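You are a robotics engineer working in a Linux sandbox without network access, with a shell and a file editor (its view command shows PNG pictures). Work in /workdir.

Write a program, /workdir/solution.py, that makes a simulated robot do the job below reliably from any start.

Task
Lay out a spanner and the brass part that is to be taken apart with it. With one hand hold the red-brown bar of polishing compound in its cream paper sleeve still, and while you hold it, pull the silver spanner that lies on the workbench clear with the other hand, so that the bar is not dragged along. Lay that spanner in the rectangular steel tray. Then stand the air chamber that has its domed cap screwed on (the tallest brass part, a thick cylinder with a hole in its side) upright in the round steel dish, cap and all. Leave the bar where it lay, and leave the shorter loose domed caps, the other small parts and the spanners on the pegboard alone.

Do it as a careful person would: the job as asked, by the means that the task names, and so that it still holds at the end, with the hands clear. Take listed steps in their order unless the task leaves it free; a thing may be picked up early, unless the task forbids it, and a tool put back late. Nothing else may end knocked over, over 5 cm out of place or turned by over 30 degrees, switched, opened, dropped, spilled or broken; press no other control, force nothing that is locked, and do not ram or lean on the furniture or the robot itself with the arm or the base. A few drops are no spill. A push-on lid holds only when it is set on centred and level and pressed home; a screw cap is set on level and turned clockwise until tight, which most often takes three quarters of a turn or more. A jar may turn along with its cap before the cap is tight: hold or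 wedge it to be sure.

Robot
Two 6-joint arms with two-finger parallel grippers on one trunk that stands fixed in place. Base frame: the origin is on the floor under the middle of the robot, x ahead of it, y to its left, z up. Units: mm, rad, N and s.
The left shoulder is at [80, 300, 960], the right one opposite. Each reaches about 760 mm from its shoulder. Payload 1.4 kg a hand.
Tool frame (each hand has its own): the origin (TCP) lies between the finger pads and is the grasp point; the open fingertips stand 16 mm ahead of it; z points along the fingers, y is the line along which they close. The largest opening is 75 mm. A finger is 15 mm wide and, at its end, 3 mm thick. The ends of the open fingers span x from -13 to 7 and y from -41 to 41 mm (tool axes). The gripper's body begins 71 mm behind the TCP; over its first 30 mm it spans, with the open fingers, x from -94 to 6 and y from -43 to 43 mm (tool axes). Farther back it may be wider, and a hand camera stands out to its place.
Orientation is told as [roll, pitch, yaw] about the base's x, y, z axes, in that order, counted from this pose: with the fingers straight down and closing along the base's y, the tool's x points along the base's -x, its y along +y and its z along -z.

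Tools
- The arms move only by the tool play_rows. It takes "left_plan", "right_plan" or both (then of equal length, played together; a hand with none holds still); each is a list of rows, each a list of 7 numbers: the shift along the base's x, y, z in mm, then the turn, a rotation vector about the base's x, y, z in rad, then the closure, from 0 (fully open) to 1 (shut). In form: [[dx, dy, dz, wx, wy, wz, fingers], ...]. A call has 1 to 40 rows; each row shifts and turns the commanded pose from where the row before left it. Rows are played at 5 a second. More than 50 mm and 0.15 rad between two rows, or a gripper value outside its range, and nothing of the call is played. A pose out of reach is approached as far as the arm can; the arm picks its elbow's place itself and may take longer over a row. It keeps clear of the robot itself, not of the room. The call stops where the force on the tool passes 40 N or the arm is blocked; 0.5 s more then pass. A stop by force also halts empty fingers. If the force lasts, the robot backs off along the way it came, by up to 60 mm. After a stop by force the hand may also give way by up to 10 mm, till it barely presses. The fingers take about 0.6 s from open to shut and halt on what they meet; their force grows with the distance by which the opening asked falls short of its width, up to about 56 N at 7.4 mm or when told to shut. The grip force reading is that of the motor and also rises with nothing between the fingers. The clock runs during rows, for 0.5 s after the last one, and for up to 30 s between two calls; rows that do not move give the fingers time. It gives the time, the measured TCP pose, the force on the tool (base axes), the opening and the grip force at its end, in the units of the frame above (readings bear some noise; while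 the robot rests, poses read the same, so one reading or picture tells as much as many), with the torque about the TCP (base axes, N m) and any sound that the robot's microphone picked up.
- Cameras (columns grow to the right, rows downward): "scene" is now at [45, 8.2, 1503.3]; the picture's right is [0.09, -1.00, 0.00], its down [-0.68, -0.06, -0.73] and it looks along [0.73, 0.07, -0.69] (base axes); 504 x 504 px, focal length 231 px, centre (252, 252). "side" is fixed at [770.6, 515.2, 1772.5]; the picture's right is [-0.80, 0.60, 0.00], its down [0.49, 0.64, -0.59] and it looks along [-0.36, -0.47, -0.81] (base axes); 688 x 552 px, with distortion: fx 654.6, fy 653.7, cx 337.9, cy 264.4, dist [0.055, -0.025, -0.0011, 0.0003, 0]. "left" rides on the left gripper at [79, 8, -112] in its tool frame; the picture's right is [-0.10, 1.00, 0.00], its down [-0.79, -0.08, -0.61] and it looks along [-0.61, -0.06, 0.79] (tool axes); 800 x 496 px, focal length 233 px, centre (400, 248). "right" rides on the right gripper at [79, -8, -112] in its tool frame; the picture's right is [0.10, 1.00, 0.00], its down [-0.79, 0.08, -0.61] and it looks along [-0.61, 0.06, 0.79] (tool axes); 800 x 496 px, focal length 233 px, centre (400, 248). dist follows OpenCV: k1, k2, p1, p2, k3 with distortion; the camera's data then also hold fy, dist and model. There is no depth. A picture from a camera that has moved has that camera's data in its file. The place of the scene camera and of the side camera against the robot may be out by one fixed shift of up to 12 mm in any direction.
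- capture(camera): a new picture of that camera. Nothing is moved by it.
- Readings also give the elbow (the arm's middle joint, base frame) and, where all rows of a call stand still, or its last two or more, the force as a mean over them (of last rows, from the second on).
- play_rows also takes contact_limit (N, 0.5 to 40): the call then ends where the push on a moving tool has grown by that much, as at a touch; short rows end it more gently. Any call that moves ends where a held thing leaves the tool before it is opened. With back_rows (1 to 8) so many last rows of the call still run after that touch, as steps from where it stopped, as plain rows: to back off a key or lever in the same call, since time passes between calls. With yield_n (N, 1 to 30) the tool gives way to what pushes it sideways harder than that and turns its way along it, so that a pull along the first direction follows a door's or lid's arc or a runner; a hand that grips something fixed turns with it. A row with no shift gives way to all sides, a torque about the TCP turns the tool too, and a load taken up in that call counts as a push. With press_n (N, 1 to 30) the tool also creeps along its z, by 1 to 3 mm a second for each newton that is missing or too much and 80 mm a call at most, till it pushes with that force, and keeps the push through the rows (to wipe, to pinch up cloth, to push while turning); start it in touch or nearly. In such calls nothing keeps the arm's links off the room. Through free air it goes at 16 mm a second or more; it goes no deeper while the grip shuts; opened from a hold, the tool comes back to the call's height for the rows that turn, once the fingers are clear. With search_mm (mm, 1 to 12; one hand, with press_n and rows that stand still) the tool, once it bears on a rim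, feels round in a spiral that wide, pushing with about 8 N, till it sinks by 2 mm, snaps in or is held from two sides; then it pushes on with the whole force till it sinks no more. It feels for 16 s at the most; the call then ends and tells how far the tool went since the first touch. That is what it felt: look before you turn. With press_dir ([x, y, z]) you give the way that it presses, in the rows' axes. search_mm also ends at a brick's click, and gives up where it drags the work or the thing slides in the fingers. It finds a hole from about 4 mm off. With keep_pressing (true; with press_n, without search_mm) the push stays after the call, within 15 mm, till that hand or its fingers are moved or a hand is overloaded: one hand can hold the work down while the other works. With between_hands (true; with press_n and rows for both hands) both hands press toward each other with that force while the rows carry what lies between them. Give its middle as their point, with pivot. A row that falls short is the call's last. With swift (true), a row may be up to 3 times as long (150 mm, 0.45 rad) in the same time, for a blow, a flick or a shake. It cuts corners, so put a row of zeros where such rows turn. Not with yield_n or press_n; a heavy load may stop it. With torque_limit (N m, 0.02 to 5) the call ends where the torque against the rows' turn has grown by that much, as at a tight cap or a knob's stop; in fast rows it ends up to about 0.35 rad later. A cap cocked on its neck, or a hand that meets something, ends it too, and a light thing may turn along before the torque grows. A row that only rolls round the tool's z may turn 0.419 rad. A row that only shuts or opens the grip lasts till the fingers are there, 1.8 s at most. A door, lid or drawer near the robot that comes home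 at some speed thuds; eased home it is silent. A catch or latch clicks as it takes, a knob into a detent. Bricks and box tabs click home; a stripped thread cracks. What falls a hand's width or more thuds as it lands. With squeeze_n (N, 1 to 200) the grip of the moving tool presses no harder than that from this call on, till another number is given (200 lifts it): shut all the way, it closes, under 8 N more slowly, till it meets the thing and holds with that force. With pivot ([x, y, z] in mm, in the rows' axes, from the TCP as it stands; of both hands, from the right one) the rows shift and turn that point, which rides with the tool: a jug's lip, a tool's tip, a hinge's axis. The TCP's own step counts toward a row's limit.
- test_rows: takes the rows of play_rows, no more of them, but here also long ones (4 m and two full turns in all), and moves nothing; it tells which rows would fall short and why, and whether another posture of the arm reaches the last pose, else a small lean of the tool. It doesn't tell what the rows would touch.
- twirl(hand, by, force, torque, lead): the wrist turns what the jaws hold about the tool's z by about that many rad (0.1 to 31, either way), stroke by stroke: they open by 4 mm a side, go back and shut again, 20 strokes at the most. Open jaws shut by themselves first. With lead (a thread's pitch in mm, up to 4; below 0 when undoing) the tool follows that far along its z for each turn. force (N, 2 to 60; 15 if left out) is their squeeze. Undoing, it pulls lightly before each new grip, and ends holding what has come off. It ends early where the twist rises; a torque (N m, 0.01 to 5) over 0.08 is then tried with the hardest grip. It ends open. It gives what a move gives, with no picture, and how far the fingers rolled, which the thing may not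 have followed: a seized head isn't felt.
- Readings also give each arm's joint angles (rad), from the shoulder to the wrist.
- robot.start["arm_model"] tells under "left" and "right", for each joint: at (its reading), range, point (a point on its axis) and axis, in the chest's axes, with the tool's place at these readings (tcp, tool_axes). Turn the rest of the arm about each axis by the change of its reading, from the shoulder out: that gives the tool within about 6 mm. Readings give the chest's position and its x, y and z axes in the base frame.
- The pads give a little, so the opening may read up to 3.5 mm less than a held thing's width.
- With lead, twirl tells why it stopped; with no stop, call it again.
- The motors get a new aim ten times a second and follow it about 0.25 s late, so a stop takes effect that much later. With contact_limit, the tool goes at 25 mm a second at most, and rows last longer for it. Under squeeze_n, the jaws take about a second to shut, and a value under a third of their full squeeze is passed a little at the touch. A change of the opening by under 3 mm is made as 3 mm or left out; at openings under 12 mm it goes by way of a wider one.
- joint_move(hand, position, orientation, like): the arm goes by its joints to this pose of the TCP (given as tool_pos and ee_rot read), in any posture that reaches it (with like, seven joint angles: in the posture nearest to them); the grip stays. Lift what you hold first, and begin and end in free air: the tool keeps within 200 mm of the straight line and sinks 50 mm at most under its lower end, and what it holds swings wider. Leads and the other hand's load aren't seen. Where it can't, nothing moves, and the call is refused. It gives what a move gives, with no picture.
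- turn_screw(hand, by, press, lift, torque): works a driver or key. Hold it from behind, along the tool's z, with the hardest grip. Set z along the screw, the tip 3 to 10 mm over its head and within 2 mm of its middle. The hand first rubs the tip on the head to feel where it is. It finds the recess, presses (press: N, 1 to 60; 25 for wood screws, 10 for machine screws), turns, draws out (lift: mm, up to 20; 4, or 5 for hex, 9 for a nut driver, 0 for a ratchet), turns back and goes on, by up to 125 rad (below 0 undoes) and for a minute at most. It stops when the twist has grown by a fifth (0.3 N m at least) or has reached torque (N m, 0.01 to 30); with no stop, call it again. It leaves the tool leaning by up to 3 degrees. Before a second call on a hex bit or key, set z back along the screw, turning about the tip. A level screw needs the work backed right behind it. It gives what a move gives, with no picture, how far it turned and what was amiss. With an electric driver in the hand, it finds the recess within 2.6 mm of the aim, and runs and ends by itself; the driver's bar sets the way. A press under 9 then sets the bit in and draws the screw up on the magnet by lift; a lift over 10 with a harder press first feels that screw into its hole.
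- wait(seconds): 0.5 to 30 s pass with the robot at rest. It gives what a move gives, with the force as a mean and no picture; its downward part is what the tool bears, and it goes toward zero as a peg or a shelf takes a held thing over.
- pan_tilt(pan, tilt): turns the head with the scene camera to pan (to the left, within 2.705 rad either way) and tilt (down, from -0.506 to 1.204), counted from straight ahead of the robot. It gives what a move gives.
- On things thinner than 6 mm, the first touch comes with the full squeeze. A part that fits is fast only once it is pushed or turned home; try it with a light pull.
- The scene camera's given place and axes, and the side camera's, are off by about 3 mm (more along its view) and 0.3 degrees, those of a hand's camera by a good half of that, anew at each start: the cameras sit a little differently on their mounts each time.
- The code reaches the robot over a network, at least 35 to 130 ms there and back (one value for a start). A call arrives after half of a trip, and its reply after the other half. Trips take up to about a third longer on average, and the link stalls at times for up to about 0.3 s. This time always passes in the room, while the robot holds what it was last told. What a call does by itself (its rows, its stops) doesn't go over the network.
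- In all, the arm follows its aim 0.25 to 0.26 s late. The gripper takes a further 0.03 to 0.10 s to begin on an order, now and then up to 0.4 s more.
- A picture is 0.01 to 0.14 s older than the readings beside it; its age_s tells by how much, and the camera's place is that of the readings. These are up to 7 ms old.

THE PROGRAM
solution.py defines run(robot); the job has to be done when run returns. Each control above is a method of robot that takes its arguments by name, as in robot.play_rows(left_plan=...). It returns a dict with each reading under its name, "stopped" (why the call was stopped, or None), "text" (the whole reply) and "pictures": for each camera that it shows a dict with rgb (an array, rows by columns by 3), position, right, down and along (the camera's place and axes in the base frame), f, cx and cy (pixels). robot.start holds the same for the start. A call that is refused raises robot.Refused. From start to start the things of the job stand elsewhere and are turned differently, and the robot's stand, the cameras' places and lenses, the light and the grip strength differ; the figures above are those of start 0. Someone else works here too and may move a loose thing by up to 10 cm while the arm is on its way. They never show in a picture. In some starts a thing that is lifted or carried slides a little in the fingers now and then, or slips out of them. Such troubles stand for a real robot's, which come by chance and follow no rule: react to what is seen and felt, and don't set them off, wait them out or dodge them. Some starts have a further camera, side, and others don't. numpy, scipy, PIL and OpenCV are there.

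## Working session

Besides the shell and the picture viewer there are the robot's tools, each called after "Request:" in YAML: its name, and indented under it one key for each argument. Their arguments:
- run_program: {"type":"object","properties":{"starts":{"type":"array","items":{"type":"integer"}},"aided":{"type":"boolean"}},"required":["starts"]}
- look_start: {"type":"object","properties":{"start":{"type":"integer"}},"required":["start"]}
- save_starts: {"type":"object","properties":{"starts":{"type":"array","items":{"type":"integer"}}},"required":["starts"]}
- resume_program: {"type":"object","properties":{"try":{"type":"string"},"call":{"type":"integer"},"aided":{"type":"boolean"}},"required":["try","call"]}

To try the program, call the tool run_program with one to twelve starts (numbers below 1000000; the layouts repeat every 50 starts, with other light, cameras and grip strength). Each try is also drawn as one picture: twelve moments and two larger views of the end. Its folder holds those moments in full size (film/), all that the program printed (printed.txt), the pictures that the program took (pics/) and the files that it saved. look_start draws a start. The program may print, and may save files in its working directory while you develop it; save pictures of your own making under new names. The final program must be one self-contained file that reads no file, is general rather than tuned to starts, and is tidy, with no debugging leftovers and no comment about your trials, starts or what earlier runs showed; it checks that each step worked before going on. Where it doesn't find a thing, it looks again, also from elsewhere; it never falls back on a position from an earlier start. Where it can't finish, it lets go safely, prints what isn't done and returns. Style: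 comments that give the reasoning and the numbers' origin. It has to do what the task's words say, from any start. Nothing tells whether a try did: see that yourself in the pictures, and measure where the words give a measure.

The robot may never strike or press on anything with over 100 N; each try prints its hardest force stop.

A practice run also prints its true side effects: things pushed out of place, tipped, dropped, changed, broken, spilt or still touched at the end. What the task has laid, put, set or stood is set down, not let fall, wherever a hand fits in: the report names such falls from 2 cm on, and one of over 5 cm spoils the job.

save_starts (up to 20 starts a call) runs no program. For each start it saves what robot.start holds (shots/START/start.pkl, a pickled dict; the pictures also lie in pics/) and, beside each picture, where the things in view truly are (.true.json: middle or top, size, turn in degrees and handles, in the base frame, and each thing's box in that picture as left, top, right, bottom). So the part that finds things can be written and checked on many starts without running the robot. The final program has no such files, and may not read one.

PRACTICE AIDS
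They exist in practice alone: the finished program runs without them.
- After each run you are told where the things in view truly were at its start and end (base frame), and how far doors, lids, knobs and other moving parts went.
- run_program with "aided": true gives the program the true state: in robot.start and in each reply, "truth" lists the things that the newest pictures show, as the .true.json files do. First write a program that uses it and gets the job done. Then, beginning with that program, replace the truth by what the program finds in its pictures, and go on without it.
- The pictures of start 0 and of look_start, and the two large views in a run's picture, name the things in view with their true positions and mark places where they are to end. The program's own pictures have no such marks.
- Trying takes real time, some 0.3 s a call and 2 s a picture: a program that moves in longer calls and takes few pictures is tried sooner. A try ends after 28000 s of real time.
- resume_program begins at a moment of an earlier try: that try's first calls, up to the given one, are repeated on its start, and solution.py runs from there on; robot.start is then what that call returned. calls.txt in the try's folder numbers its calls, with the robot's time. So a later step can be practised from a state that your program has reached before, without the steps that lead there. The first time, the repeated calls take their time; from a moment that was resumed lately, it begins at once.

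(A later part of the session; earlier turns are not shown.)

```bash
cd /workdir && cat src/e_plan.py
```

```text
# ---------------------------------------------------------------- choosing grips and paths

# poses    tool poses in the thing's frame        held     the same once the fingers have shut
# costs    how awkward each of them is            pinch    where the pads bear, in the tool frame
# widths   that the opening may read on it        opening  of the fingers on their way in
# squeeze  in N                                   stand_off, lift   the free way before and after
Grips = namedtuple("Grips", "poses held costs pinch widths opening squeeze stand_off lift")
TIPS, PADS = np.array([-3, 0, 12.0]), np.array([-4, 0, 0.0])


def across(offset, yaw, pitch, tilt, middle, opening):
    """Grips on a long thing whose middle is at that height, at offsets along it."""
    tool = leaning(yaw, pitch, tilt)
    poses = pose(np.outer(offset, EX) + middle * UP - tool @ TIPS, tool)
    # Each is slid in the fingers' plane until the lowest corner of a fingertip is on the bench.
    lowest = apply(poses, lattice((-13, 7), (-opening / 2, opening / 2), [16]))[..., 2].min(1)
    rise = UP - tool[:, 2:, 1] * tool[:, :, 1]
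    return moved(poses, -rise * (lowest / rise[:, 2])[:, None])


def bar_grips():
    # At a tilt of 24 degrees the upper fingertip still reaches 8 mm down the bar's side, and the
    # opening spans 43 instead of 36.
    offset, yaw, pitch, tilt = combinations(np.linspace(-48, 48, 5), (0, 180),
                                            np.arange(-30, 51, 10), np.linspace(-24, 24, 9))
    poses = across(offset, yaw, pitch, tilt, 13, 62)
    costs = (offset / 70) ** 2 + (tilt / 12) ** 2 + ((pitch - 15) / 50) ** 2
    return Grips(poses, poses, costs, TIPS, (31, 47), 62, 14, 65, 0)


def spanner_grips():
    # The fingertips go down to the bench, as the shaft is only 5 thick. Where the wrist can't
    # stand quite square to the spanner, the shutting fingers swivel it into line. They ride up on
    # it ever more easily as that angle grows, hence its steep cost.
    offset, yaw, pitch, tilt, swivel = combinations(
        np.linspace(-56, 49, 8), (0, 180), np.arange(-24, 49, 8), (-6, 0, 6), np.arange(-32, 33, 8))
    costs = (offset / 30) ** 2 + (tilt / 4) ** 2 + ((pitch - 10) / 40) ** 2 + (swivel / 8) ** 2
    return Grips(across(offset, yaw + swivel, pitch, tilt, 4, 20),
                 across(offset, yaw, pitch, tilt, 4, 20), costs, TIPS, (8, 18), 48, 40, 55, 45)


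def chamber_grips():
    # The body is taken rather than the cap, and deep rather than with the fingertips; shallow
    # grips and steep pitches are there for a chamber that has fallen over.
    height, depth, yaw, pitch = combinations((30, 62), (0, 6, 12), np.arange(0, 360, 15),
                                             np.arange(-140, 141, 10))
    tool = leaning(yaw, pitch)
    poses = pose(np.outer(height, UP) - tool @ PADS - tool[:, :, 2] * depth[:, None], tool)
    costs = 2 * (height > 42) + (depth / 7) ** 2 + np.minimum(((pitch - 35) / 30) ** 2, 3)
    return Grips(poses, poses, costs, PADS, (22, 34), 60, 25, 90, 55)


def rake_strokes():
    """Far out, no wrist stands square to a spanner that lies crosswise. The shut fingers then go
    down beside it, 40 mm from its middle, and rake that end round.

    Returns their poses as grips, each one's stroke, and where that leaves the spanner.
    """
    end, side, yaw, pitch, tilt = combinations((1, -1), (1, -1), np.arange(0, 360, 15),
                                               np.arange(0, 49, 12), np.arange(-30, 31, 10))
    tool = pose(axes=leaning(yaw, pitch, tilt))
    corners = apply(tool, lattice((-13, 7), (-3, 3), [16]))
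    lowest = corners[np.arange(len(tool)), corners[..., 2].argmin(1)]
    poses = moved(tool, np.outer(40 * end, EX) + np.outer(23 * side, EY) - lowest)
    costs = 2 + (tilt / 40) ** 2 + ((pitch - 25) / 40) ** 2
    # The spanner bears on its two ends and so turns on the other one, 115 mm away; the stroke of
    # 70 mm spends 13 on coming up to it.
    pivots = np.outer(-75 * end, EX)
    outcomes = pose(pivots, about(UP, -np.arctan(57 / 115) * end * side)) @ pose(-pivots)
    return Grips(poses, poses, costs, TIPS, (0, 0), 0, 0, 55, 0), np.outer(-70 * side, EY), outcomes


GRIPS = {"bar": bar_grips(), "spanner": spanner_grips(), "chamber": chamber_grips()}
GRIPS["rake"], STROKES, RAKED = rake_strokes()
KINDS = {"spanner": ("spanner", "rake"), "chamber": ("chamber",)}     # of grips on each thing
HOMES = {"spanner": "tray", "chamber": "dish"}
FLOORS = {"tray": 4.0, "dish": 14.0}    # above the bench
# Where they come to rest, in the frame of their home. The spanner is longer than the tray and
# fits only along a diagonal.
RESTS = {"spanner": pose(FLOORS["tray"] * UP, about(UP, np.radians([30, -30, 150, -150]))),
         "chamber": pose(FLOORS["dish"] * UP, about(UP, np.radians(np.arange(0, 360, 15))))}
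# How they may rest on the bench: the chamber also on its side, once it has fallen over.
WAYS_UP = {"chamber": [pose(), pose((-43, 0, 14.5), about(EY, np.pi / 2))]}
RELAY = 6.0     # the cost of setting a thing down on the way to take it anew
NOTHING = np.zeros((0, 3))


def way_out(tcp):
    """The direction in the fingers' plane that is midway between upward and back along them."""
    y, z = tcp[..., :3, 1], tcp[..., :3, 2]
    return unit(UP - y[..., 2:] * y - z)


def backed_off(tcp, distance):
    return moved(tcp, distance * way_out(tcp))


def specks(name, poses):
    """The named thing at these poses, as spheres of no size."""
    return carried(poses, swollen(SHAPES[name].solid[::4], 0))


def gap_to_points(spheres, tree, horizon=90):
    return (tree.query(spheres[..., :3], distance_upper_bound=horizon)[0] - spheres[..., 3]).min(-1)


def gap_to_spheres(spheres, others):
    flat = spheres.reshape(-1, 4)
    gaps = [(cdist(part[:, :3], others[:, :3]) - others[:, 3]).min(1) - part[:, 3]
            for part in in_parts(flat, 10000)]
    return np.concatenate(gaps).reshape(spheres.shape[:-1]).min(-1)


def gap_to_floor(spheres, floor):
    """The fingertips, which are the smallest spheres, may touch it; the rest must keep off."""
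    height = spheres[..., 2] - spheres[..., 3] - floor
    return np.where((spheres[..., 3] < 5) & (height > -4), np.inf, height).min(-1)


def tightness(gap):
    """The cost of passing something by that many mm."""
    return np.where(gap > 2, 4 * np.maximum(1 - gap / 20, 0) ** 2, np.inf)


class Room:
    """Where everything is, and what the arms can do there."""

    def __init__(self, arms):
        self.arms = arms
        self.things = {}
        self.clutter = cKDTree(NOTHING)
        self.front_edge = None  # the x at which the bench begins
        self.berth = 25         # the robot stops its arms when they are up to this far apart
        self.narrowing = 0      # taken off the fingers' openings where there is no room for them
        self.tried = []         # tool poses that have been gone for; a second try takes another

    def other(self, arm):
        return next(a for a in self.arms if a is not arm)

    def opening(self, name):
        """A fallen chamber, unlike a standing one, may be brushed, and has the floor close by."""
        fallen = name in self.things and shape_at(name, self.things[name]) is FALLEN
        return max(GRIPS[name].opening - self.narrowing - 12 * fallen, GRIPS[name].widths[1] + 4)

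    def solid(self, name):
        in_hand = [arm.tcp @ arm.seat for arm in self.arms if arm.load == name]
        return apply(in_hand[0] if in_hand else self.things[name], SHAPES[name].solid)

    def relief(self, without):
        """A bench map of the heights on which a thing could lie."""
        heights = np.zeros((BenchMap.ROWS, BenchMap.COLUMNS), np.float32)
        for name in set(self.things) - {without}:
            top = self.solid(name)[:, 2].max() - BENCH
            BenchMap.paint(heights, self.solid(name), FLOORS.get(name, top), 2, border=top)
        return heights

    def gaps(self, spheres, without=None):
        """How far sets of spheres stay from the known things and from the clutter, whose
        outline is drawn some 8 mm too wide."""
        points = [self.solid(name) for name in self.things if name != without]
        return (gap_to_points(spheres, cKDTree(np.concatenate(points + [NOTHING]))),
                gap_to_points(spheres, self.clutter) + 8)

    def gap_to_arm(self, spheres, arm):
        return gap_to_spheres(spheres, arm.spheres(arm.joints(arm.tcp), arm.opening)) - self.berth

    def strain(self, arm, name, tcps, alone=False, roughly=False):
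        """The cost of having the open hand at each pose round the named thing, of coming there
        and of lifting from there; infinite where that can't be done.

        Alone, the other arm is left out; roughly, it only matters that the joints reach the pose
        and that the fingers point below the level.
        """
        grips = GRIPS[name]
        joints = arm.joints(np.stack([tcps, backed_off(tcps, grips.stand_off),
                                      moved(tcps, grips.lift * UP)]))
        leeway = arm.leeway(joints).min(0)
        able = (leeway > 0.02) & (tcps[..., 2, 2] < -0.25)
        costs = np.where(able, 3 * np.maximum(1 - leeway / 0.3, 0) ** 2, np.inf)
        if roughly or not able.any():
            return costs
        for tried in self.tried:
            # 40 mm or 0.3 rad away, most of this cost is gone.
            costs += 1.5 * np.exp(-(((tcps - tried) / (0.4, 0.4, 0.4, 40)) ** 2).sum((-1, -2)))
        opening = self.opening(name)
        spheres = arm.spheres(joints[:, able], opening)
        gap, to_clutter = self.gaps(spheres, name)
        # Nothing else, such as a rim, may come between the fingertips.
        between_tips = beads(TIPS - opening / 2 * EY, TIPS + opening / 2 * EY, 9, 4)
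        gap = np.minimum(gap, self.gaps(carried(tcps[able], between_tips), name)[0])
        if not alone:
            gap = np.minimum(gap, self.gap_to_arm(spheres, self.other(arm)))
        floor = BENCH + sample(self.relief(name), BenchMap.cell_of(spheres))
        gap = np.minimum(gap, gap_to_floor(spheres, floor))
        # Clutter may be lower than it seems, so it makes a pose dear but doesn't rule it out.
        costs[able] += tightness(gap.min(0)) + 2 * np.maximum(1 - to_clutter.min(0) / 15, 0) ** 2
        return costs

    def least_strain(self, arm, name, tcps, extra):
        """The least sum of strain and extra cost in each row of poses, for the arm alone. To save
        time, only the six that seem best at a glance are looked into."""
        extra = np.broadcast_to(extra, tcps.shape[:2])
        glance = self.strain(arm, name, tcps, roughly=True) + extra
        best = np.arange(len(tcps))[:, None], np.argsort(glance, 1)[:, :6]
        return (self.strain(arm, name, tcps[best], alone=True) + extra[best]).min(1, initial=np.inf)

    def taking(self, arm, name, alone=False):
        """The cost of each grip on the thing as it lies now."""
        grips = GRIPS[name]
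        tcps = self.things[name] @ grips.poses
        costs = grips.costs + self.strain(arm, name, tcps, alone)
        swivelled = np.isfinite(costs) & (grips.poses != grips.held).any((1, 2))
        if swivelled.any():
            after = tcps[swivelled] @ np.linalg.inv(grips.held[swivelled])
            costs[swivelled] += tightness(np.minimum(*self.gaps(specks(name, after), name)) - 5)
        return costs

    def rests(self, name):
        return self.things[HOMES[name]] @ RESTS[name]

    def homing(self, arm, name, held):
        """The cost of putting the thing home with each of these grips."""
        kinds, kind = np.unique(held, axis=0, return_inverse=True)
        return self.strain(arm, name, self.rests(name)[:, None] @ kinds, alone=True).min(0)[kind]

    def waysides(self, name):
        """Free spots on the bench where the thing may be set down to be taken anew, and the cost
        of bringing it home from each."""
        grips = GRIPS[name]
        x, y, yaw = combinations(self.front_edge + np.arange(50, 251, 40), np.arange(-360, 361, 45),
                                 np.arange(12))
        grid = pose(np.column_stack([x, y, 0 * x + BENCH]), about(UP, yaw * np.pi / 6))
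        homings = {arm: grips.costs + self.homing(arm, name, grips.held) for arm in self.arms}
        found = []
        for way_up in WAYS_UP.get(name, [pose()]):
            points = specks(name, grid @ way_up)
            spots = grid[(np.minimum(*self.gaps(points, name)) > 25)
                         & (np.percentile(points[..., 0], 15, axis=1) > self.front_edge)] @ way_up
            hand = carried(way_up @ grips.poses, np.concatenate(hand_parts(self.opening(name))))
            # If nothing else helps, the thing is brought nearer, where more grips are within reach.
            onward = 5 * RELAY + (place(spots)[:, 0] - self.front_edge) / 20
            for arm, homing in homings.items():
                best = np.argsort(homing + tightness(gap_to_floor(hand, 0)))[:100]
                tcps = spots[:, None] @ grips.poses[best]
                again = self.least_strain(arm, name, tcps, homing[best])
                onward = np.minimum(onward, RELAY + again)
            found.append((spots, onward))
        return [np.concatenate(part) for part in zip(*found)]

    def sweep(self, kind):
        """The tool's poses on the spanner for each grip of that kind; a stroke has two ends."""
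        shifts = (0, STROKES) if kind == "rake" else (0,)
        return self.things["spanner"] @ [moved(GRIPS[kind].poses, shift) for shift in shifts]

    def raking(self, arm, alone):
        """The cost of each stroke, and of bringing the spanner home from where that leaves it."""
        costs = GRIPS["rake"].costs + self.strain(arm, "rake", self.sweep("rake"), alone).sum(0)
        if SHAPES["spanner"].underside(self.things["spanner"]) > 2:
            return costs + np.inf
        for outcome in np.unique(RAKED[np.isfinite(costs)], axis=0):
            later = copy(self)
            later.things = {**self.things, "spanner": self.things["spanner"] @ outcome}
            points = specks("spanner", later.things["spanner"])
            gap = min(*self.gaps(points, "spanner"), points[:, 0].min() - self.front_edge)
            onward = tightness(gap - 10) + later.bringing(arm, "spanner", alone).min()
            costs[(RAKED == outcome).all((1, 2))] += onward
        return costs

    def bringing(self, arm, name, alone=False):
        """The cost of each grip for taking the thing home, if need be by way of a wayside."""
        if name == "rake":
            return self.raking(arm, alone)
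        held = GRIPS[name].held
        taking = self.taking(arm, name, alone)
        able = np.flatnonzero(np.isfinite(taking))
        costs = np.full(len(held), np.inf)
        if len(able):
            costs[able] = taking[able] + self.homing(arm, name, held[able])
        if costs.min() > taking.min() + RELAY:
            spots, onward = self.waysides(name)
            for best in in_parts(able[np.argsort(taking[able])[:200]], 40):
                aside = self.least_strain(arm, name, spots @ held[best, None], onward)
                costs[best] = np.minimum(costs[best], taking[best] + aside)
        return costs

    def choose(self, name, arms, holder):
        """The arm, the kind of grip and the grip that suit the thing best. An arm that is holding
        the bar gives that up only if it does far better."""
        least, best = np.inf, None
        for kind, arm in product(KINDS[name], arms):
            if GRIPS[kind].costs.min() < least:
                costs = self.bringing(arm, kind, arm is holder) + 3 * (arm is holder)
                if costs.min() < least:
                    least, best = costs.min(), (arm, kind, costs.argmin())
        if best is None:
            raise NoRoom(f"there is no grip that would bring the {name} to the {HOMES[name]}")
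        return best

    def share_out(self):
        """Which arm is to hold the bar, and how, so that the other can get at the spanner."""
        def room_taken(arm, kind, tcps):
            return arm.spheres(arm.joints(tcps), self.opening(kind))

        least, best = np.inf, None
        for kind, holder in product(KINDS["spanner"], self.arms):
            if GRIPS[kind].costs.min() > least:
                break
            puller = self.other(holder)
            holds = self.taking(holder, "bar", alone=True)
            pulls = self.bringing(puller, kind, alone=True)
            able = np.flatnonzero(np.isfinite(pulls))
            tcps = self.sweep(kind)[:, able]
            pulling = room_taken(puller, kind, np.r_[tcps, backed_off(tcps, GRIPS[kind].stand_off)])
            for hold in np.argsort(holds):
                hopeful = holds[hold] + pulls[able] < least
                if not hopeful.any():
                    break
                holding = room_taken(holder, "bar", self.things["bar"] @ GRIPS["bar"].poses[hold])
                gap = gap_to_spheres(pulling[:, hopeful], holding).min(0)
                costs = holds[hold] + pulls[able][hopeful] + tightness(gap - self.berth - 4)
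                if costs.min() < least:
                    least, best = costs.min(), (holder, hold)
        if best is None:
            raise NoRoom("the bar and the spanner can't be reached together")
        return best

    def release_pose(self, arm):
        """The tool's pose in the frame of its load's resting place. Fingertips that stand out
        under the load meet the floor first, and it then drops by those few mm."""
        grip = np.linalg.inv(arm.seat)
        half = self.opening(arm.load) / 2 + 3
        lowest = apply(grip, lattice((-13, 7), (-half, half), [16]))[:, 2].min()
        return moved(grip, max(-lowest - 3, 0) * UP)

    def pull_goal(self, arm):
        """Where to draw the held spanner to, level over the bench: away from the bar, rather
        toward the tray, and as far as there is room for, 120 mm at most."""
        heading, length = combinations(np.arange(16) * np.pi / 8, (0, 30, 60, 90, 120))
        pulls = about(UP, heading)[..., 0] * length[:, None]
        paths = moved(arm.tcp, np.linspace(0, 1, 13)[:, None, None] * pulls)
        joints = arm.joints(np.concatenate([paths, moved(paths[-1:], GRIPS["spanner"].lift * UP)]))
        # At the outset things or a joint's limit may be close; they only must not get closer.
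        gaps, leeway = self.clearance(arm, joints), arm.leeway(joints)
        free = ((gaps >= np.minimum(gaps[0] - 1, 20)).all((0, 2))
                & (leeway >= np.minimum(leeway[0], 0.1)).all(0))
        ends = specks("spanner", paths[-1] @ arm.seat)
        from_bar = gap_to_points(ends, cKDTree(self.solid("bar")), np.inf)
        from_tray = np.linalg.norm(place(paths[-1]) - place(self.things["tray"]), axis=1)
        return paths[-1, np.argmax(np.where(free, from_bar + length / 2 - from_tray / 2, -np.inf))]

    def clearance(self, arm, joints):
        """How far the arm and its load stay from each kind of hindrance, along the last axis."""
        spheres, gaps = arm.spheres(joints, arm.opening), []
        if arm.load:
            load = specks(arm.load, arm.posture(joints)[0] @ arm.seat)
            spheres = np.concatenate([spheres, load], -2)
            # A load that slips out must land on the bench, with 30 mm to bounce in.
            gaps.append(load[..., 0].mean(-1) - self.front_edge - 30)
        gaps += [*self.gaps(spheres, arm.load), self.gap_to_arm(spheres, self.other(arm))]
        return np.stack(gaps + [(spheres[..., 2] - spheres[..., 3]).min(-1) - BENCH], -1)

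    @staticmethod
    def detours(arm, ends, spread, random):
        """Pairs of postures to go by, drawn at random, mostly higher and nearer than the ends."""
        swerve = random.normal((0, -1, 0.3, 0.5, 0, 0), 0.7, (60 if spread else 2, 2, 6))
        shares = random.uniform(0 if spread else 0.3, 0.35, swerve.shape[:2] + (1,))
        direct = ends + shares * (ends[::-1] - ends)
        ways = direct + spread * swerve
        if arm.load:
            # Every other pair is brought onto the straight line, and keeps mainly its sidestep.
            tips, tcps = place(arm.posture(ends)[0]), arm.posture(ways)[0]
            sidestep = (place(tcps) - place(arm.posture(direct)[0])) * (1, 1, 0.2)
            level = pose(tips + shares * (tips[::-1] - tips) + sidestep, axes(tcps))
            ways[::2] = arm.joints(level[::2])
        return np.clip(ways, np.minimum(arm.LOWEST + 0.03, ends.min(0)),
                       np.maximum(arm.HIGHEST - 0.03, ends.max(0)))

    def path(self, arm, goal):
        """True poses from the hand to the goal, in three straight lines in joint space. A load is
        kept low, so that it doesn't fall far if it slips."""
        ends, tips = arm.joints(np.array([arm.tcp, goal])), place(np.array([arm.tcp, goal]))
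        # The hand strays from its path by up to 20 mm, or by 12 at the slower pace with a load.
        wanted = 22 if arm.load else 30
        at_ends = np.minimum(self.clearance(arm, ends), wanted) - 2
        random = np.random.default_rng(0)
        best, least = None, np.inf
        for spread in (0, 0.05, 0.1, 0.2, 0.3, 0.45, 0.6):
            for first, second in self.detours(arm, ends, spread, random):
                corners = np.array([ends[0], first, second, ends[1]])
                # 0.03 rad at a joint moves the hand by 20 mm at most.
                progress = np.r_[0, np.cumsum(abs(np.diff(corners, axis=0)).max(1) + 1e-6)]
                if 100 * progress[-1] > least:
                    continue
                along = interp1d(progress, corners, axis=0)
                joints = along(np.linspace(0, progress[-1], int(progress[-1] / 0.03) + 2))
                track, gaps = place(arm.posture(joints)[0]), self.clearance(arm, joints)
                # What is tight at an end may stay so nearby.
                asked = (at_ends + 0.15 * cdist(track, tips)[..., None]).min(1)
                flaws = 8 * max((np.minimum(asked, wanted) - gaps).max(), 0)
                flaws += 2 * max(track[:, 2].max() - tips[:, 2].max(), 0) * bool(arm.load)
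                cost = 100 * progress[-1] + flaws
                if cost < least and (gaps > np.minimum(at_ends.min(0) - 2, 6)).all():
                    best, least = along(np.linspace(0, progress[-1], 600)), cost
                    good_enough = flaws < 16
            if best is not None and good_enough:
                break
        if best is None:
            raise NoRoom(f"no way is free for the {arm.hand} hand")
        return arm.posture(best)[0]
```

```bash
cd /workdir && cat src/a_head.py src/d_arm.py; cat dev/tail.py dev/x_3.py dev/x_drop_common.py; cat dev/lg.sh dev/sum.sh dev/ed.py
```

```text
"""Lay the spanner in the tray while the bar is held, then stand the air chamber in the dish.

Units are mm, rad and N. Places are told in the bench map: the base frame as the head camera
sees it. The hands' readings are several degrees off, so each hand picture is matched to the
mottling of the bench top in that map, which tells where the hand truly is.
"""
from collections import namedtuple
from contextlib import suppress
from copy import copy
from itertools import product

import cv2
import numpy as np
from scipy.interpolate import interp1d
from scipy.spatial import cKDTree
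from scipy.spatial.distance import cdist
from scipy.spatial.transform import Rotation

BENCH = 880.0                       # height of the bench top; the fingers confirm it by touch
EX, EY, UP = np.eye(3)
HANDS = {"left": 1, "right": -1}    # the side of the base's y that each shoulder is on


class Setback(Exception):
    """A step did not work out, and is worth another try."""


class NoRoom(Setback):
    """No grip or no way is free."""


class Crowded(Setback):
    """The robot has held one arm back from the other."""


class GiveUp(Exception):
    """The job cannot be taken further."""


# ---------------------------------------------------------------- poses
# A pose is a 4 x 4 matrix. All helpers also take stacks of them.

def unit(v):
    return v / np.maximum(np.linalg.norm(v, axis=-1, keepdims=True), 1e-9)


def dot(a, b):
    return (a * b).sum(-1)


def pose(shift=(0, 0, 0), axes=np.eye(3)):
    shift = np.asarray(shift, float)
    out = np.zeros(np.broadcast_shapes(shift.shape[:-1], axes.shape[:-2]) + (4, 4))
    out[..., :3, :3], out[..., :3, 3], out[..., 3, 3] = axes, shift, 1
    return out


def turn(vector):
    vector = np.asarray(vector, float)
    matrices = Rotation.from_rotvec(vector.reshape(-1, 3)).as_matrix()
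    return matrices.reshape(vector.shape[:-1] + (3, 3))


def about(axis, angle):
    return turn(np.multiply.outer(angle, axis))


def place(T):
    return T[..., :3, 3]


def axes(T):
    return T[..., :3, :3]


def apply(T, points):
    return points @ np.swapaxes(axes(T), -1, -2) + place(T)[..., None, :]


def moved(T, shift=(0, 0, 0), spin=(0, 0, 0)):
    """T shifted, and turned about its own origin, in the outer frame's axes."""
    return pose(place(T) + shift, turn(spin) @ axes(T))


def step_to(A, B):
    """The shift and the rotation vector that take A to B, as six numbers."""
    spin = Rotation.from_matrix(axes(B) @ np.swapaxes(axes(A), -1, -2)).as_rotvec()
    return np.concatenate([place(B) - place(A), spin], -1)


def apart(A, B):
    step = step_to(A, B)
    return np.linalg.norm(step[..., :3], axis=-1), np.linalg.norm(step[..., 3:], axis=-1)


def between(A, B, shares):
    steps = np.multiply.outer(shares, step_to(A, B))
    return moved(A, steps[..., :3], steps[..., 3:])


def in_parts(rows, size):
    """Long stacks are worked off in parts, to spare memory."""
    return np.array_split(rows, len(rows) // size + 1)


def combinations(*values):
    return [v.ravel() for v in np.meshgrid(*values, indexing="ij")]


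# ---------------------------------------------------------------- the arms

DOWN = np.diag([-1.0, 1.0, -1.0])   # the tool's axes with the fingers straight down
WIDEST = 75.0                       # the fingers' opening


def leaning(yaw, pitch, tilt=0):
    """Tool axes, from degrees: the fingers point down, are pitched toward the heading yaw, and
    the line along which they close is tilted out of level."""
    angles = np.stack(np.broadcast_arrays(yaw, tilt, -np.asarray(pitch)), -1)
    return Rotation.from_euler("ZXY", angles, degrees=True).as_matrix() @ DOWN


def beads(start, end, count, radius):
    """A row of spheres as (x, y, z, radius)."""
    centres = np.moveaxis(np.linspace(start, end, count), 0, -2)
    return np.concatenate([centres, np.full(centres.shape[:-1] + (1,), radius)], -1)


def swollen(points, radius):
    return np.column_stack([points, np.full(len(points), radius)])


def carried(T, spheres):
    centres = apply(T, spheres[:, :3])
    return np.concatenate([centres, np.broadcast_to(spheres[:, 3:], centres.shape[:-1] + (1,))], -1)


def hand_parts(opening):
    """The two fingers, the gripper's body and the camera as spheres in the tool frame.

    A finger is a triangular plate that widens from x = -13..7 at its tip to -94..7 at its root.
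    """
    rows = ((13, -10, 2, 3), (3, -19, 3, 4), (-8, -28, 3, 5), (-20, -39, 3, 6),
            (-33, -62, 4, 9), (-48, -81, 4, 13))
    fingers = [np.concatenate([beads((back, s * (opening / 2 + r), z),
                                     (7 - r, s * (opening / 2 + r), z), count, r)
                               for z, back, count, r in rows]) for s in (1, -1)]
    body = [beads((-76, y, -78), (-12, y, -78), 3, 21) for y in (-28, 0, 28)]
    motor = beads((-44, 0, -105), (-44, 0, -170), 3, 34)
    bracket = beads((5, 0, -113), (60, 0, -113), 4, 11)
    camera = beads((88, -7, -113), (88, 7, -113), 2, 19)
    return fingers + [np.concatenate(body + [motor]), np.concatenate([bracket, camera])]


class Arm:
    """One arm: its geometry, how far its readings are off, and its plain moves."""

    # Lengths and joint ranges as in robot.start["arm_model"]. The angles are counted as turn of
    # the shoulder, lean of the upper arm, elbow, and the wrist's pitch, swing and roll.
    UPPER, FORE, CRANK, WRIST = 264.0, np.hypot(245, 60), np.arctan2(60, 245), 74.0
    WRIST_TO_TCP = np.array([44.0, 0, 166.2])
    # The elbow keeps a bend of 0.25 rad, which leaves 4 mm of reach to make up for its sag.
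    LOWEST = np.array([-2.5, -1.536, CRANK + 0.25, -1.536, -1.536, -2.059])
    HIGHEST = np.array([2.5, 2.059, 3.054, 1.536, 1.536, 2.059])

    def __init__(self, robot, hand):
        self.robot, self.hand, self.side = robot, hand, HANDS[hand]
        self.base = np.array([60, 300 * self.side, 960.0])
        self.shift, self.spin = np.zeros((2, 3))    # from the pose as read to the true one
        self.closure = 0.0
        self.load = None        # the name of what is carried
        self.first_seat = None  # its pose in the tool frame when it was gripped
        self.seat = None        # the same as last seen
        self.note(robot.start)

    def note(self, reply):
        lean = Rotation.from_euler("xyz", reply[self.hand + "_ee_rot"]).as_matrix()
        self.read = pose(reply[self.hand + "_tool_pos"], lean @ DOWN)
        self.opening = reply[self.hand + "_opening"]

    def heading(self, tcp):
        offset = place(tcp) - self.base
        return about(UP, np.arctan2(offset[..., 1], offset[..., 0]))

    def corrected(self, tcp, sign=1):
        """The true pose for one as read, or with sign -1 the other way round. The error in
        angle stays much the same when it is turned along with the shoulder."""
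        return moved(tcp, sign * self.shift, self.heading(tcp) @ (sign * self.spin))

    @property
    def tcp(self):
        return self.corrected(self.read)

    def is_truly_at(self, tcp):
        self.shift, spin = np.split(step_to(self.read, tcp), 2)
        self.spin = spin @ self.heading(self.read)

    def joints(self, tcp):
        """The joint angles for true poses. Out of reach, the elbow comes out straight."""
        read = self.corrected(tcp, -1)
        x, z = read[..., :3, 0], read[..., :3, 2]
        wrist = place(read) - axes(read) @ self.WRIST_TO_TCP - self.base
        yaw = np.arctan2(wrist[..., 1], wrist[..., 0])
        ahead = about(UP, yaw)[..., 0]
        swing = np.arcsin(np.clip(dot(z, np.cross(UP, ahead)), -1, 1))
        pitch = np.arctan2(dot(z, ahead), z[..., 2]) % (2 * np.pi)
        out = dot(wrist, ahead) - 20 - self.WRIST * np.sin(pitch)
        high = wrist[..., 2] - self.WRIST * np.cos(pitch)
        bend = np.arccos(np.clip((out ** 2 + high ** 2 - self.UPPER ** 2 - self.FORE ** 2)
                                 / (2 * self.UPPER * self.FORE), -1, 1))
        lean = np.arctan2(out, high) - np.arctan2(self.FORE * np.sin(bend),
                                                  self.UPPER + self.FORE * np.cos(bend))
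        unrolled = np.cos(pitch)[..., None] * ahead - np.sin(pitch)[..., None] * UP
        roll = np.arctan2(dot(np.cross(unrolled, x), z), dot(unrolled, x))
        elbow = bend + self.CRANK
        return np.stack([yaw, lean, elbow, pitch - lean - elbow, swing, roll], -1)

    def leeway(self, joints):
        """How far the nearest joint is from its limit."""
        return np.minimum(joints - self.LOWEST, self.HIGHEST - joints).min(-1)

    def posture(self, joints):
        """The true tool poses at these joint angles, and the links as rows of spheres."""
        yaw, lean, elbow, bow, swing, roll = np.moveaxis(joints, -1, 0)
        ahead, pitch = about(UP, yaw)[..., 0], lean + elbow + bow

        def ray(angle):
            return np.sin(angle)[..., None] * ahead + np.cos(angle)[..., None] * UP

        at_shoulder = self.base + 20 * ahead
        at_elbow = at_shoulder + self.UPPER * ray(lean)
        at_bow = at_elbow + self.FORE * ray(lean + elbow - self.CRANK)
        at_wrist = at_bow + self.WRIST * ray(pitch)
        z = np.cos(swing)[..., None] * ray(pitch) + np.sin(swing)[..., None] * np.cross(UP, ahead)
        unrolled = ray(pitch + np.pi / 2)
        x = np.cos(roll)[..., None] * unrolled + np.sin(roll)[..., None] * np.cross(z, unrolled)
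        tool = np.stack([x, np.cross(z, x), z], -1)
        # The links' radii include 8 mm for their places being known less well than the hand's.
        links = [beads(at_shoulder, at_elbow, 5, 48), beads(at_elbow, at_bow, 6, 45),
                 beads(at_wrist, at_wrist - 45 * unrolled, 2, 40)]
        return self.corrected(pose(at_wrist + tool @ self.WRIST_TO_TCP, tool)), links

    def spheres(self, joints, opening):
        tcp, links = self.posture(joints)
        return np.concatenate([carried(tcp, np.concatenate(hand_parts(opening)))] + links, -2)

    def play(self, steps, closures=None, **options):
        """Play rows of six numbers, with the present closure unless others are given."""
        closures = [self.closure] * len(steps) if closures is None else closures
        rows = np.column_stack([steps, closures]).tolist()
        for first in range(0, len(rows), 40):
            reply = self.robot.play_rows(**{self.hand + "_plan": rows[first:first + 40]}, **options)
            self.note(reply)
            if self.load and self.opening < GRIPS[self.load].widths[0] - 1:
                name, self.load = self.load, None
                raise Setback(f"the {name} has slipped out")
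            if reply["stopped"]:
                raise Setback(reply["stopped"])
            if "would meet the other arm" in reply["text"]:
                raise Crowded("the arms are in each other's way")

    def follow(self, path, pace, pause=0):
        """Follow true poses at up to pace mm a row. The rows start from the pose as read, so the
        lead that the command has over the soft joints is kept."""
        path = np.concatenate([self.read[None], self.corrected(path, -1)])
        shift, spin = apart(path[:-1], path[1:])
        progress = np.r_[0, np.cumsum(np.maximum(shift / pace, spin / min(0.13, pace / 200)))]
        path = path[np.searchsorted(progress, np.linspace(0, progress[-1], int(progress[-1]) + 2))]
        self.play(np.pad(step_to(path[:-1], path[1:]), ((0, pause), (0, 0))))

    def line_to(self, goal, pace=15):
        """A straight move, and a row's rest in which the joints creep to their place."""
        self.follow(between(self.tcp, goal, np.linspace(0, 1, 200)), pace, pause=1)

    def distance(self, goal, way):
        return dot(place(self.tcp) - place(goal), way)

    def withdraw(self, way, distance):
        """Move that far, or as far as the other arm allows. Friction swallows up to 30 mm when
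        the arm turns back, so the rest is asked for again."""
        start = self.tcp
        with suppress(Crowded):
            for _ in range(5):
                if self.distance(start, way) < distance - 6:
                    self.line_to(moved(start, distance * way), 12)

    def align(self, goal, way, tolerance):
        """Bring the hand onto the line that leads from the goal along way."""
        for _ in range(6):
            aim = moved(goal, self.distance(goal, way) * way)
            shift, spin = apart(self.tcp, aim)
            if shift < tolerance and spin < tolerance / 80:
                break
            self.line_to(between(self.tcp, aim, 0.8))

    def descend(self, goal, way, until):
        """Come down the line that leads from the goal along way, until that far before the goal
        or until something bears the hand. Returns the distance left.

        The force reading jumps with the joints' friction, so a touch is told by the hand falling
        behind its command instead; the arm gives by about 1 mm for 0.4 N. Friction swallows up
        to 30 mm at the outset, and after that up to half of a step.
        """
        left, behind, under_way = self.distance(goal, way), 0, False
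        while left > until + 1.5 and behind < (30 if not under_way else 7 if left < 6 else 13):
            step, before = min(np.clip(left / 2, 5, 20), left - until), self.tcp
            # Steering a hand that is held up would only wind up its joints.
            start = before if under_way and behind > 3 else moved(goal, left * way)
            self.line_to(moved(start, -step * way), 10)
            lag = step + 2 * self.distance(before, UP) / way[2]
            left, behind = self.distance(goal, way), max(behind + lag, 0) * (under_way or lag > 0)
            under_way |= lag <= 0
        return left

    def set_fingers(self, opening, squeeze=200):
        """The fingers go by 6 mm a row, so that they nudge a thing into line and don't knock it."""
        count = int(abs(opening - self.opening) / 6) + 1
        openings = np.r_[np.linspace(self.opening, opening, count + 1)[1:], [opening] * 3]
        closures = np.clip(1 - openings / WIDEST, 0, 1)
        self.closure = closures[-1]
        self.play(np.zeros((len(closures), 6)), closures, squeeze_n=squeeze)


# ======================= dev only =======================
import pickle as _pk, time as _tm, traceback as _tb, sys as _sys
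np.set_printoptions(precision=1, suppress=True, linewidth=200)
_LOG = open('log.txt', 'w', buffering=1); _CALLS = []; _N = [0]; _T0 = _tm.time()
def dbg(*a): _LOG.write(' '.join(map(str, a))+'\n')
_NAMES = {'bar':'bar of polishing compound','spanner':'13 mm spanner','tray':'steel parts tray','dish':'steel parts dish','chamber':'air chamber'}
class _Rec:
    def __init__(s, r): s.r = r; s.start = r.start; s.Refused = r.Refused; _CALLS.append(('start', {}, r.start)); s.truth = {}
    def __getattr__(s, n):
        f = getattr(s.r, n)
        def g(**k):
            r = f(**k); _CALLS.append((n, k, r))
            for t in r.get('truth') or []: s.truth[t['name']] = t
            if n == 'play_rows':
                h = 'left' if 'left_plan' in k else 'right'; rows = np.array(k[h+'_plan'])
                ex = {a: b for a, b in r.items() if 'hand' in a}
                dbg('   #%d %s n%d d%s %s-> %s F%s op%.1f g%.0f %s %s' % (len(_CALLS)-1, h[0], len(rows), rows[:, :3].sum(0), {a: b for a, b in k.items() if 'plan' not in a} or '', np.array(r[h+'_tool_pos']), np.array(r[h+'_force']), r[h+'_opening'], r[h+'_grasp_force'], r['stopped'] or '', ex or ''))
            return r
        return g
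def _wrap(cls, name, after=None):
    f = getattr(cls, name)
    def g(self, *a, **k):
        d = ' '.join(getattr(x, 'hand', None) or (str(place(x)) if isinstance(x, np.ndarray) and x.shape == (4, 4) else str(x)[:20]) for x in a)
        if not after: dbg('%4.0fs' % (_tm.time()-_T0), name, d)
        r = f(self, *a, **k)
        if after: after(self, a, r)
        return r
    setattr(cls, name, g)
_VIEWS = []; _M = [0]
def _true(name):
    t = _JOB[0].truth.get(_NAMES.get(name))
    return 'true %s y%.0f t%.0f' % (np.array(t['centre']), t['yaw'], t['tilt']) if t else ''
def _show(name, T):
    a = T[:3, 0] if SHAPES[name].period else T[:3, 2]
    return '%s %s y%.0f t%.0f' % (name, place(T), np.degrees(np.arctan2(a[1], a[0])), np.degrees(np.arccos(np.clip(T[2, 2], -1, 1))))
def _after_reg(b, a, r): _M[0] = r[1]
_wrap(BenchMap, 'register', _after_reg)
def _after_view(job, a, v):
    arm = a[0]; v.n = len(_CALLS)-1; v.held = (arm.load, arm.tcp @ arm.seat) if arm.load else None; v.tcp = arm.tcp; _VIEWS.append(v); v.found = []
    while len(_VIEWS) > 2: _draw(_VIEWS.pop(0))
    s = ''
    if arm.load:
        d = step_to(arm.first_seat, arm.seat)
        s = ' load %s sc %.2f slip %s %.0f %s' % (_show(*v.held), _SS[0], d[:3], np.degrees(d[4]), _true(arm.load))
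    dbg('  view #%d %s m%.2f %s %s' % (v.n, arm.hand[0], _M[0], arm.shift, np.degrees(arm.spin)) + s)
_wrap(Job, 'hand_view', _after_view)
_SS = [0]; _ms = Job.measure_seat
def _ms2(job, arm, view):
    _ms(job, arm, view); _SS[0] = likeness(SHAPES[arm.load], [view], (arm.tcp @ arm.seat)[None], .3)[0]
Job.measure_seat = _ms2
_look = Job.look
def _look2(job, arm, name):
    try: _look(job, arm, name)
    finally:
        v = _VIEWS[-1]; T = job.things[name]; v.found.append((SHAPES[name], T)); S = shape_at(name, T)
        dbg('  look %s edge %.2f col %.2f free %.2f' % (_show(name, T), likeness(S, [v], T[None], .25)[0], colour_fit(S, [v], T[None])[0], sample(v.free, v.project(apply(T, S.points))).mean()), _true(name))
Job.look = _look2
_spot = Job.spot
def _spot2(job, name, views):
    old = job.things.get(name); _spot(job, name, views); r = job.things.get(name) is not old
    if name in job.things:
        S = shape_at(name, job.things[name])
        T = job.things[name]; e = likeness(S, views, T[None], .25)[0]
        dbg('  %s %s edge %.2f score %.2f' % ('found' if r else 'MISSING', _show(name, T), e, e*colour_fit(S, views, T[None])[0]), _true(name))
        for v in views:
            if hasattr(v, 'found') and r: v.found.append((S, T))
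    else: dbg('  MISSING', name)
    return r
Job.spot = _spot2
_wrap(Arm, 'descend', lambda j, a, r: dbg('  descended to %+.1f (until %d), off line %.1f' % (r, a[2], apart(j.tcp, moved(a[0], r*a[1]))[0])))
_take = Job.take
def _take2(job, arm, name, i):
    G = GRIPS[name].poses[i]; e = Rotation.from_matrix(axes(G)@DOWN).as_euler('ZXY', degrees=True)
    dbg('  grip u%.0f z%.0f yaw%.0f tilt%.0f pitch%.0f' % ((G@[-3, 0, 12, 1])[0], G[2, 3], e[0], e[1], -e[2]))
    _take(job, arm, name, i); dbg('  gripped %.1f' % arm.opening)
Job.take = _take2
_rake = Job.rake
def _rake2(job, arm, i):
    G = GRIPS['rake'].poses[i]; e = Rotation.from_matrix(axes(G)@DOWN).as_euler('ZXY', degrees=True); arm.target = 'spanner'
    dbg('  grip RAKE %s u%.0f v%.0f yaw%.0f tilt%.0f pitch%.0f' % (arm.hand, G[0, 3], G[1, 3], e[0], e[1], -e[2]))
    _rake(job, arm, i); dbg('  predicted', _show('spanner', job.things['spanner']))
Job.rake = _rake2
for _n in DEV_WRAP: _wrap(Job, _n)
_GAP = {}; _J = [None, None]; _init = Job.__init__
def _init2(job, robot): _init(job, robot); _J[0] = job
Job.__init__ = _init2
_take3 = Job.take
def _take4(job, arm, name, i): arm.target = name; _take3(job, arm, name, i)
Job.take = _take4
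def _after_play(arm, a, r):
    job = _J[0]; S = arm.spheres(arm.joints(arm.tcp), arm.opening)
    g = {n: gap_to_points(S, cKDTree(job.room.solid(n))) for n in job.things if n != getattr(arm, 'target', None)}
    g['clutter'] = gap_to_points(S, job.room.clutter) + 8; g['arm'] = job.room.gap_to_arm(S, job.room.other(arm)) + job.room.berth - 25
    for k, x in g.items():
        if x < _GAP.get(k, (99,))[0]: _GAP[k] = (float(x), len(_CALLS)-1)
_wrap(Arm, 'play', _after_play)
import builtins as _bi
_print = _bi.print
def print(*a): _print(*a); dbg('!!', *a)
_JOB = [None]; _run = run
def _draw(v):
    im = np.clip(np.exp(v.log)-8, 0, 255).astype(np.uint8)
    im[cv2.morphologyEx(np.uint8(v.free), cv2.MORPH_GRADIENT, disc(1)) > 0] = (0, 0, 255)
    for shape, T in v.found + ([(SHAPES[v.held[0]], v.held[1])] if v.held else []):
        P, _, f = shape.contour(T[None], place(v.camera), 1)
        for u in v.project(P[0][f[0]])+.5:
            if 0 <= u[0] < im.shape[1] and 0 <= u[1] < im.shape[0]: im[int(u[1]), int(u[0])] = (255, 0, 255)
    cv2.putText(im, '#%d' % v.n, (5, 25), 0, .8, (255, 255, 0), 2)
    cv2.imwrite('v%03d.png' % v.n, np.ascontiguousarray(im[..., ::-1]))
    _DONE.append(dict(n=v.n, camera=v.camera, free=np.uint8(v.free), tcp=v.tcp, held=v.held, found=[T for _, T in v.found]))
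_DONE = []
def run(robot):
    _JOB[0] = _Rec(robot)
    try: _run(_JOB[0])
    except Exception:
        dbg(_tb.format_exc()[-700:]); _print(_tb.format_exc()[-200:])
    for v in _VIEWS: _draw(v)
    _pk.dump(_CALLS, open('calls.pkl', 'wb'))
    _pk.dump(_DONE, open('views.pkl', 'wb'))
    import resource
    dbg('done %.0fs %dMB' % (_tm.time()-_T0, resource.getrusage(0).ru_maxrss/1000), 'gaps', {k: (round(g), n) for k, (g, n) in _GAP.items() if g < 10})

# experiment: each thing is believed to be 50-100 mm from where it is, once, when the arm sets out for it
_RNG = np.random.default_rng(); _SHIFTED = set(); _REAL = {}
def _shift(job, name):
    if name in _SHIFTED or name in ("tray", "dish", "chamber") or _RNG.uniform() < .3: _SHIFTED.add(name); return
    _SHIFTED.add(name); T = job.things[name]
    for _ in range(200):
        a = _RNG.uniform(0, 2*np.pi); d = _RNG.uniform(45, 100)
        N = moved(T, (d*np.cos(a), d*np.sin(a), 0), _RNG.uniform(-.4, .4)*UP*(SHAPES[name].period > 0))
        s = specks(name, N)
        if min(job.room.gaps(s, name)) > 25 and s[:, 0].min() > job.room.front_edge and N[0, 3] < max(T[0, 3], 560):
            job.things[name] = N; dbg('!! BELIEF', name, place(N)-place(T)); return
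_hb = Job.hold_bar
def _hb2(job): _shift(job, 'bar'); _hb(job)
Job.hold_bar = _hb2
_fe = Job.fetch
def _fe2(job, name): _shift(job, name); return _fe(job, name)
Job.fetch = _fe2
_pu = Job.put
def _pu2(job, arm): _shift(job, HOMES[arm.load]); _pu(job, arm)
Job.put = _pu2
DROP_WHAT, DROP_COUNT, DROP_SHARE = 'spanner', 1, (0.45, 1.0)
_RNG = np.random.default_rng(); _DROPS = [0]; _ARMED = [False]
_play0 = Arm.play
def _play1(arm, steps, closures=None, **o):
    if _ARMED[0] and arm.load == DROP_WHAT and closures is None and len(steps) >= 3:
        _ARMED[0] = False; _DROPS[0] += 1
        k = max(int(_RNG.uniform(*DROP_SHARE)*len(steps)), 1); steps = np.pad(steps, ((0, 3), (0, 0)))[:k+2]
        dbg('  DROP at row', k); load, arm.load = arm.load, None
        _play0(arm, steps, [1]*k+[1-(arm.opening+14)/75]*2); arm.load = load
        return _play0(arm, np.zeros((5, 6)), [1]*5)
    _play0(arm, steps, closures, **o)
Arm.play = _play1
_put0 = Job.put
def _put1(job, arm):
    _ARMED[0] = arm.load == DROP_WHAT and _DROPS[0] < DROP_COUNT; _put0(job, arm)
Job.put = _put1
_bh = Job.bring_home
def _bh2(job, name):
    if name == 'spanner': _bh(job, name)
Job.bring_home = _bh2
_RNG = np.random.default_rng(); _DROPS = [0]; _ARMED = [False]
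_play0 = Arm.play
def _play1(arm, steps, closures=None, **o):
    if _ARMED[0] and arm.load == DROP_WHAT and closures is None and len(steps) >= 3:
        _ARMED[0] = False; _DROPS[0] += 1
        k = max(int(_RNG.uniform(*DROP_SHARE)*len(steps)), 1); steps = np.pad(steps, ((0, 3), (0, 0)))[:k+2]
        dbg('  DROP at row', k); load, arm.load = arm.load, None
        _play0(arm, steps, [1]*k+[1-(arm.opening+14)/75]*2); arm.load = load
        return _play0(arm, np.zeros((5, 6)), [1]*5)
    _play0(arm, steps, closures, **o)
Arm.play = _play1
_put0 = Job.put
def _put1(job, arm):
    _ARMED[0] = arm.load == DROP_WHAT and _DROPS[0] < DROP_COUNT; _put0(job, arm)
Job.put = _put1
#!/bin/bash
# lg.sh RUNDIR : condensed log
grep -v '^   #' /workdir/runs/$1*/log.txt | cut -c1-${2:-190}
#!/bin/bash
# sum.sh RUN : only the notable lines
for d in /workdir/runs/$1*; do echo "== ${d##*/}"; grep -h '^!!\|  grip \|Traceback\|Error\|^done\|stopped' $d/log.txt | cut -c1-120 | tr '\n' '|' | sed 's/  */ /g; s/Done: the spanner lies in the tray and the chamber stands in the dish/OK/'; echo; done
def sub(p,a,b):
    p={'a':'src/a_head.py','b':'src/b_view.py','c':'src/c_shapes.py','d':'src/d_arm.py','e':'src/e_plan.py','f':'src/f_job.py','t':'dev/tail.py'}[p]
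    p='/workdir/'+p; s=open(p).read(); assert s.count(a)==1,(p,a,s.count(a)); open(p,'w').write(s.replace(a,b))
```

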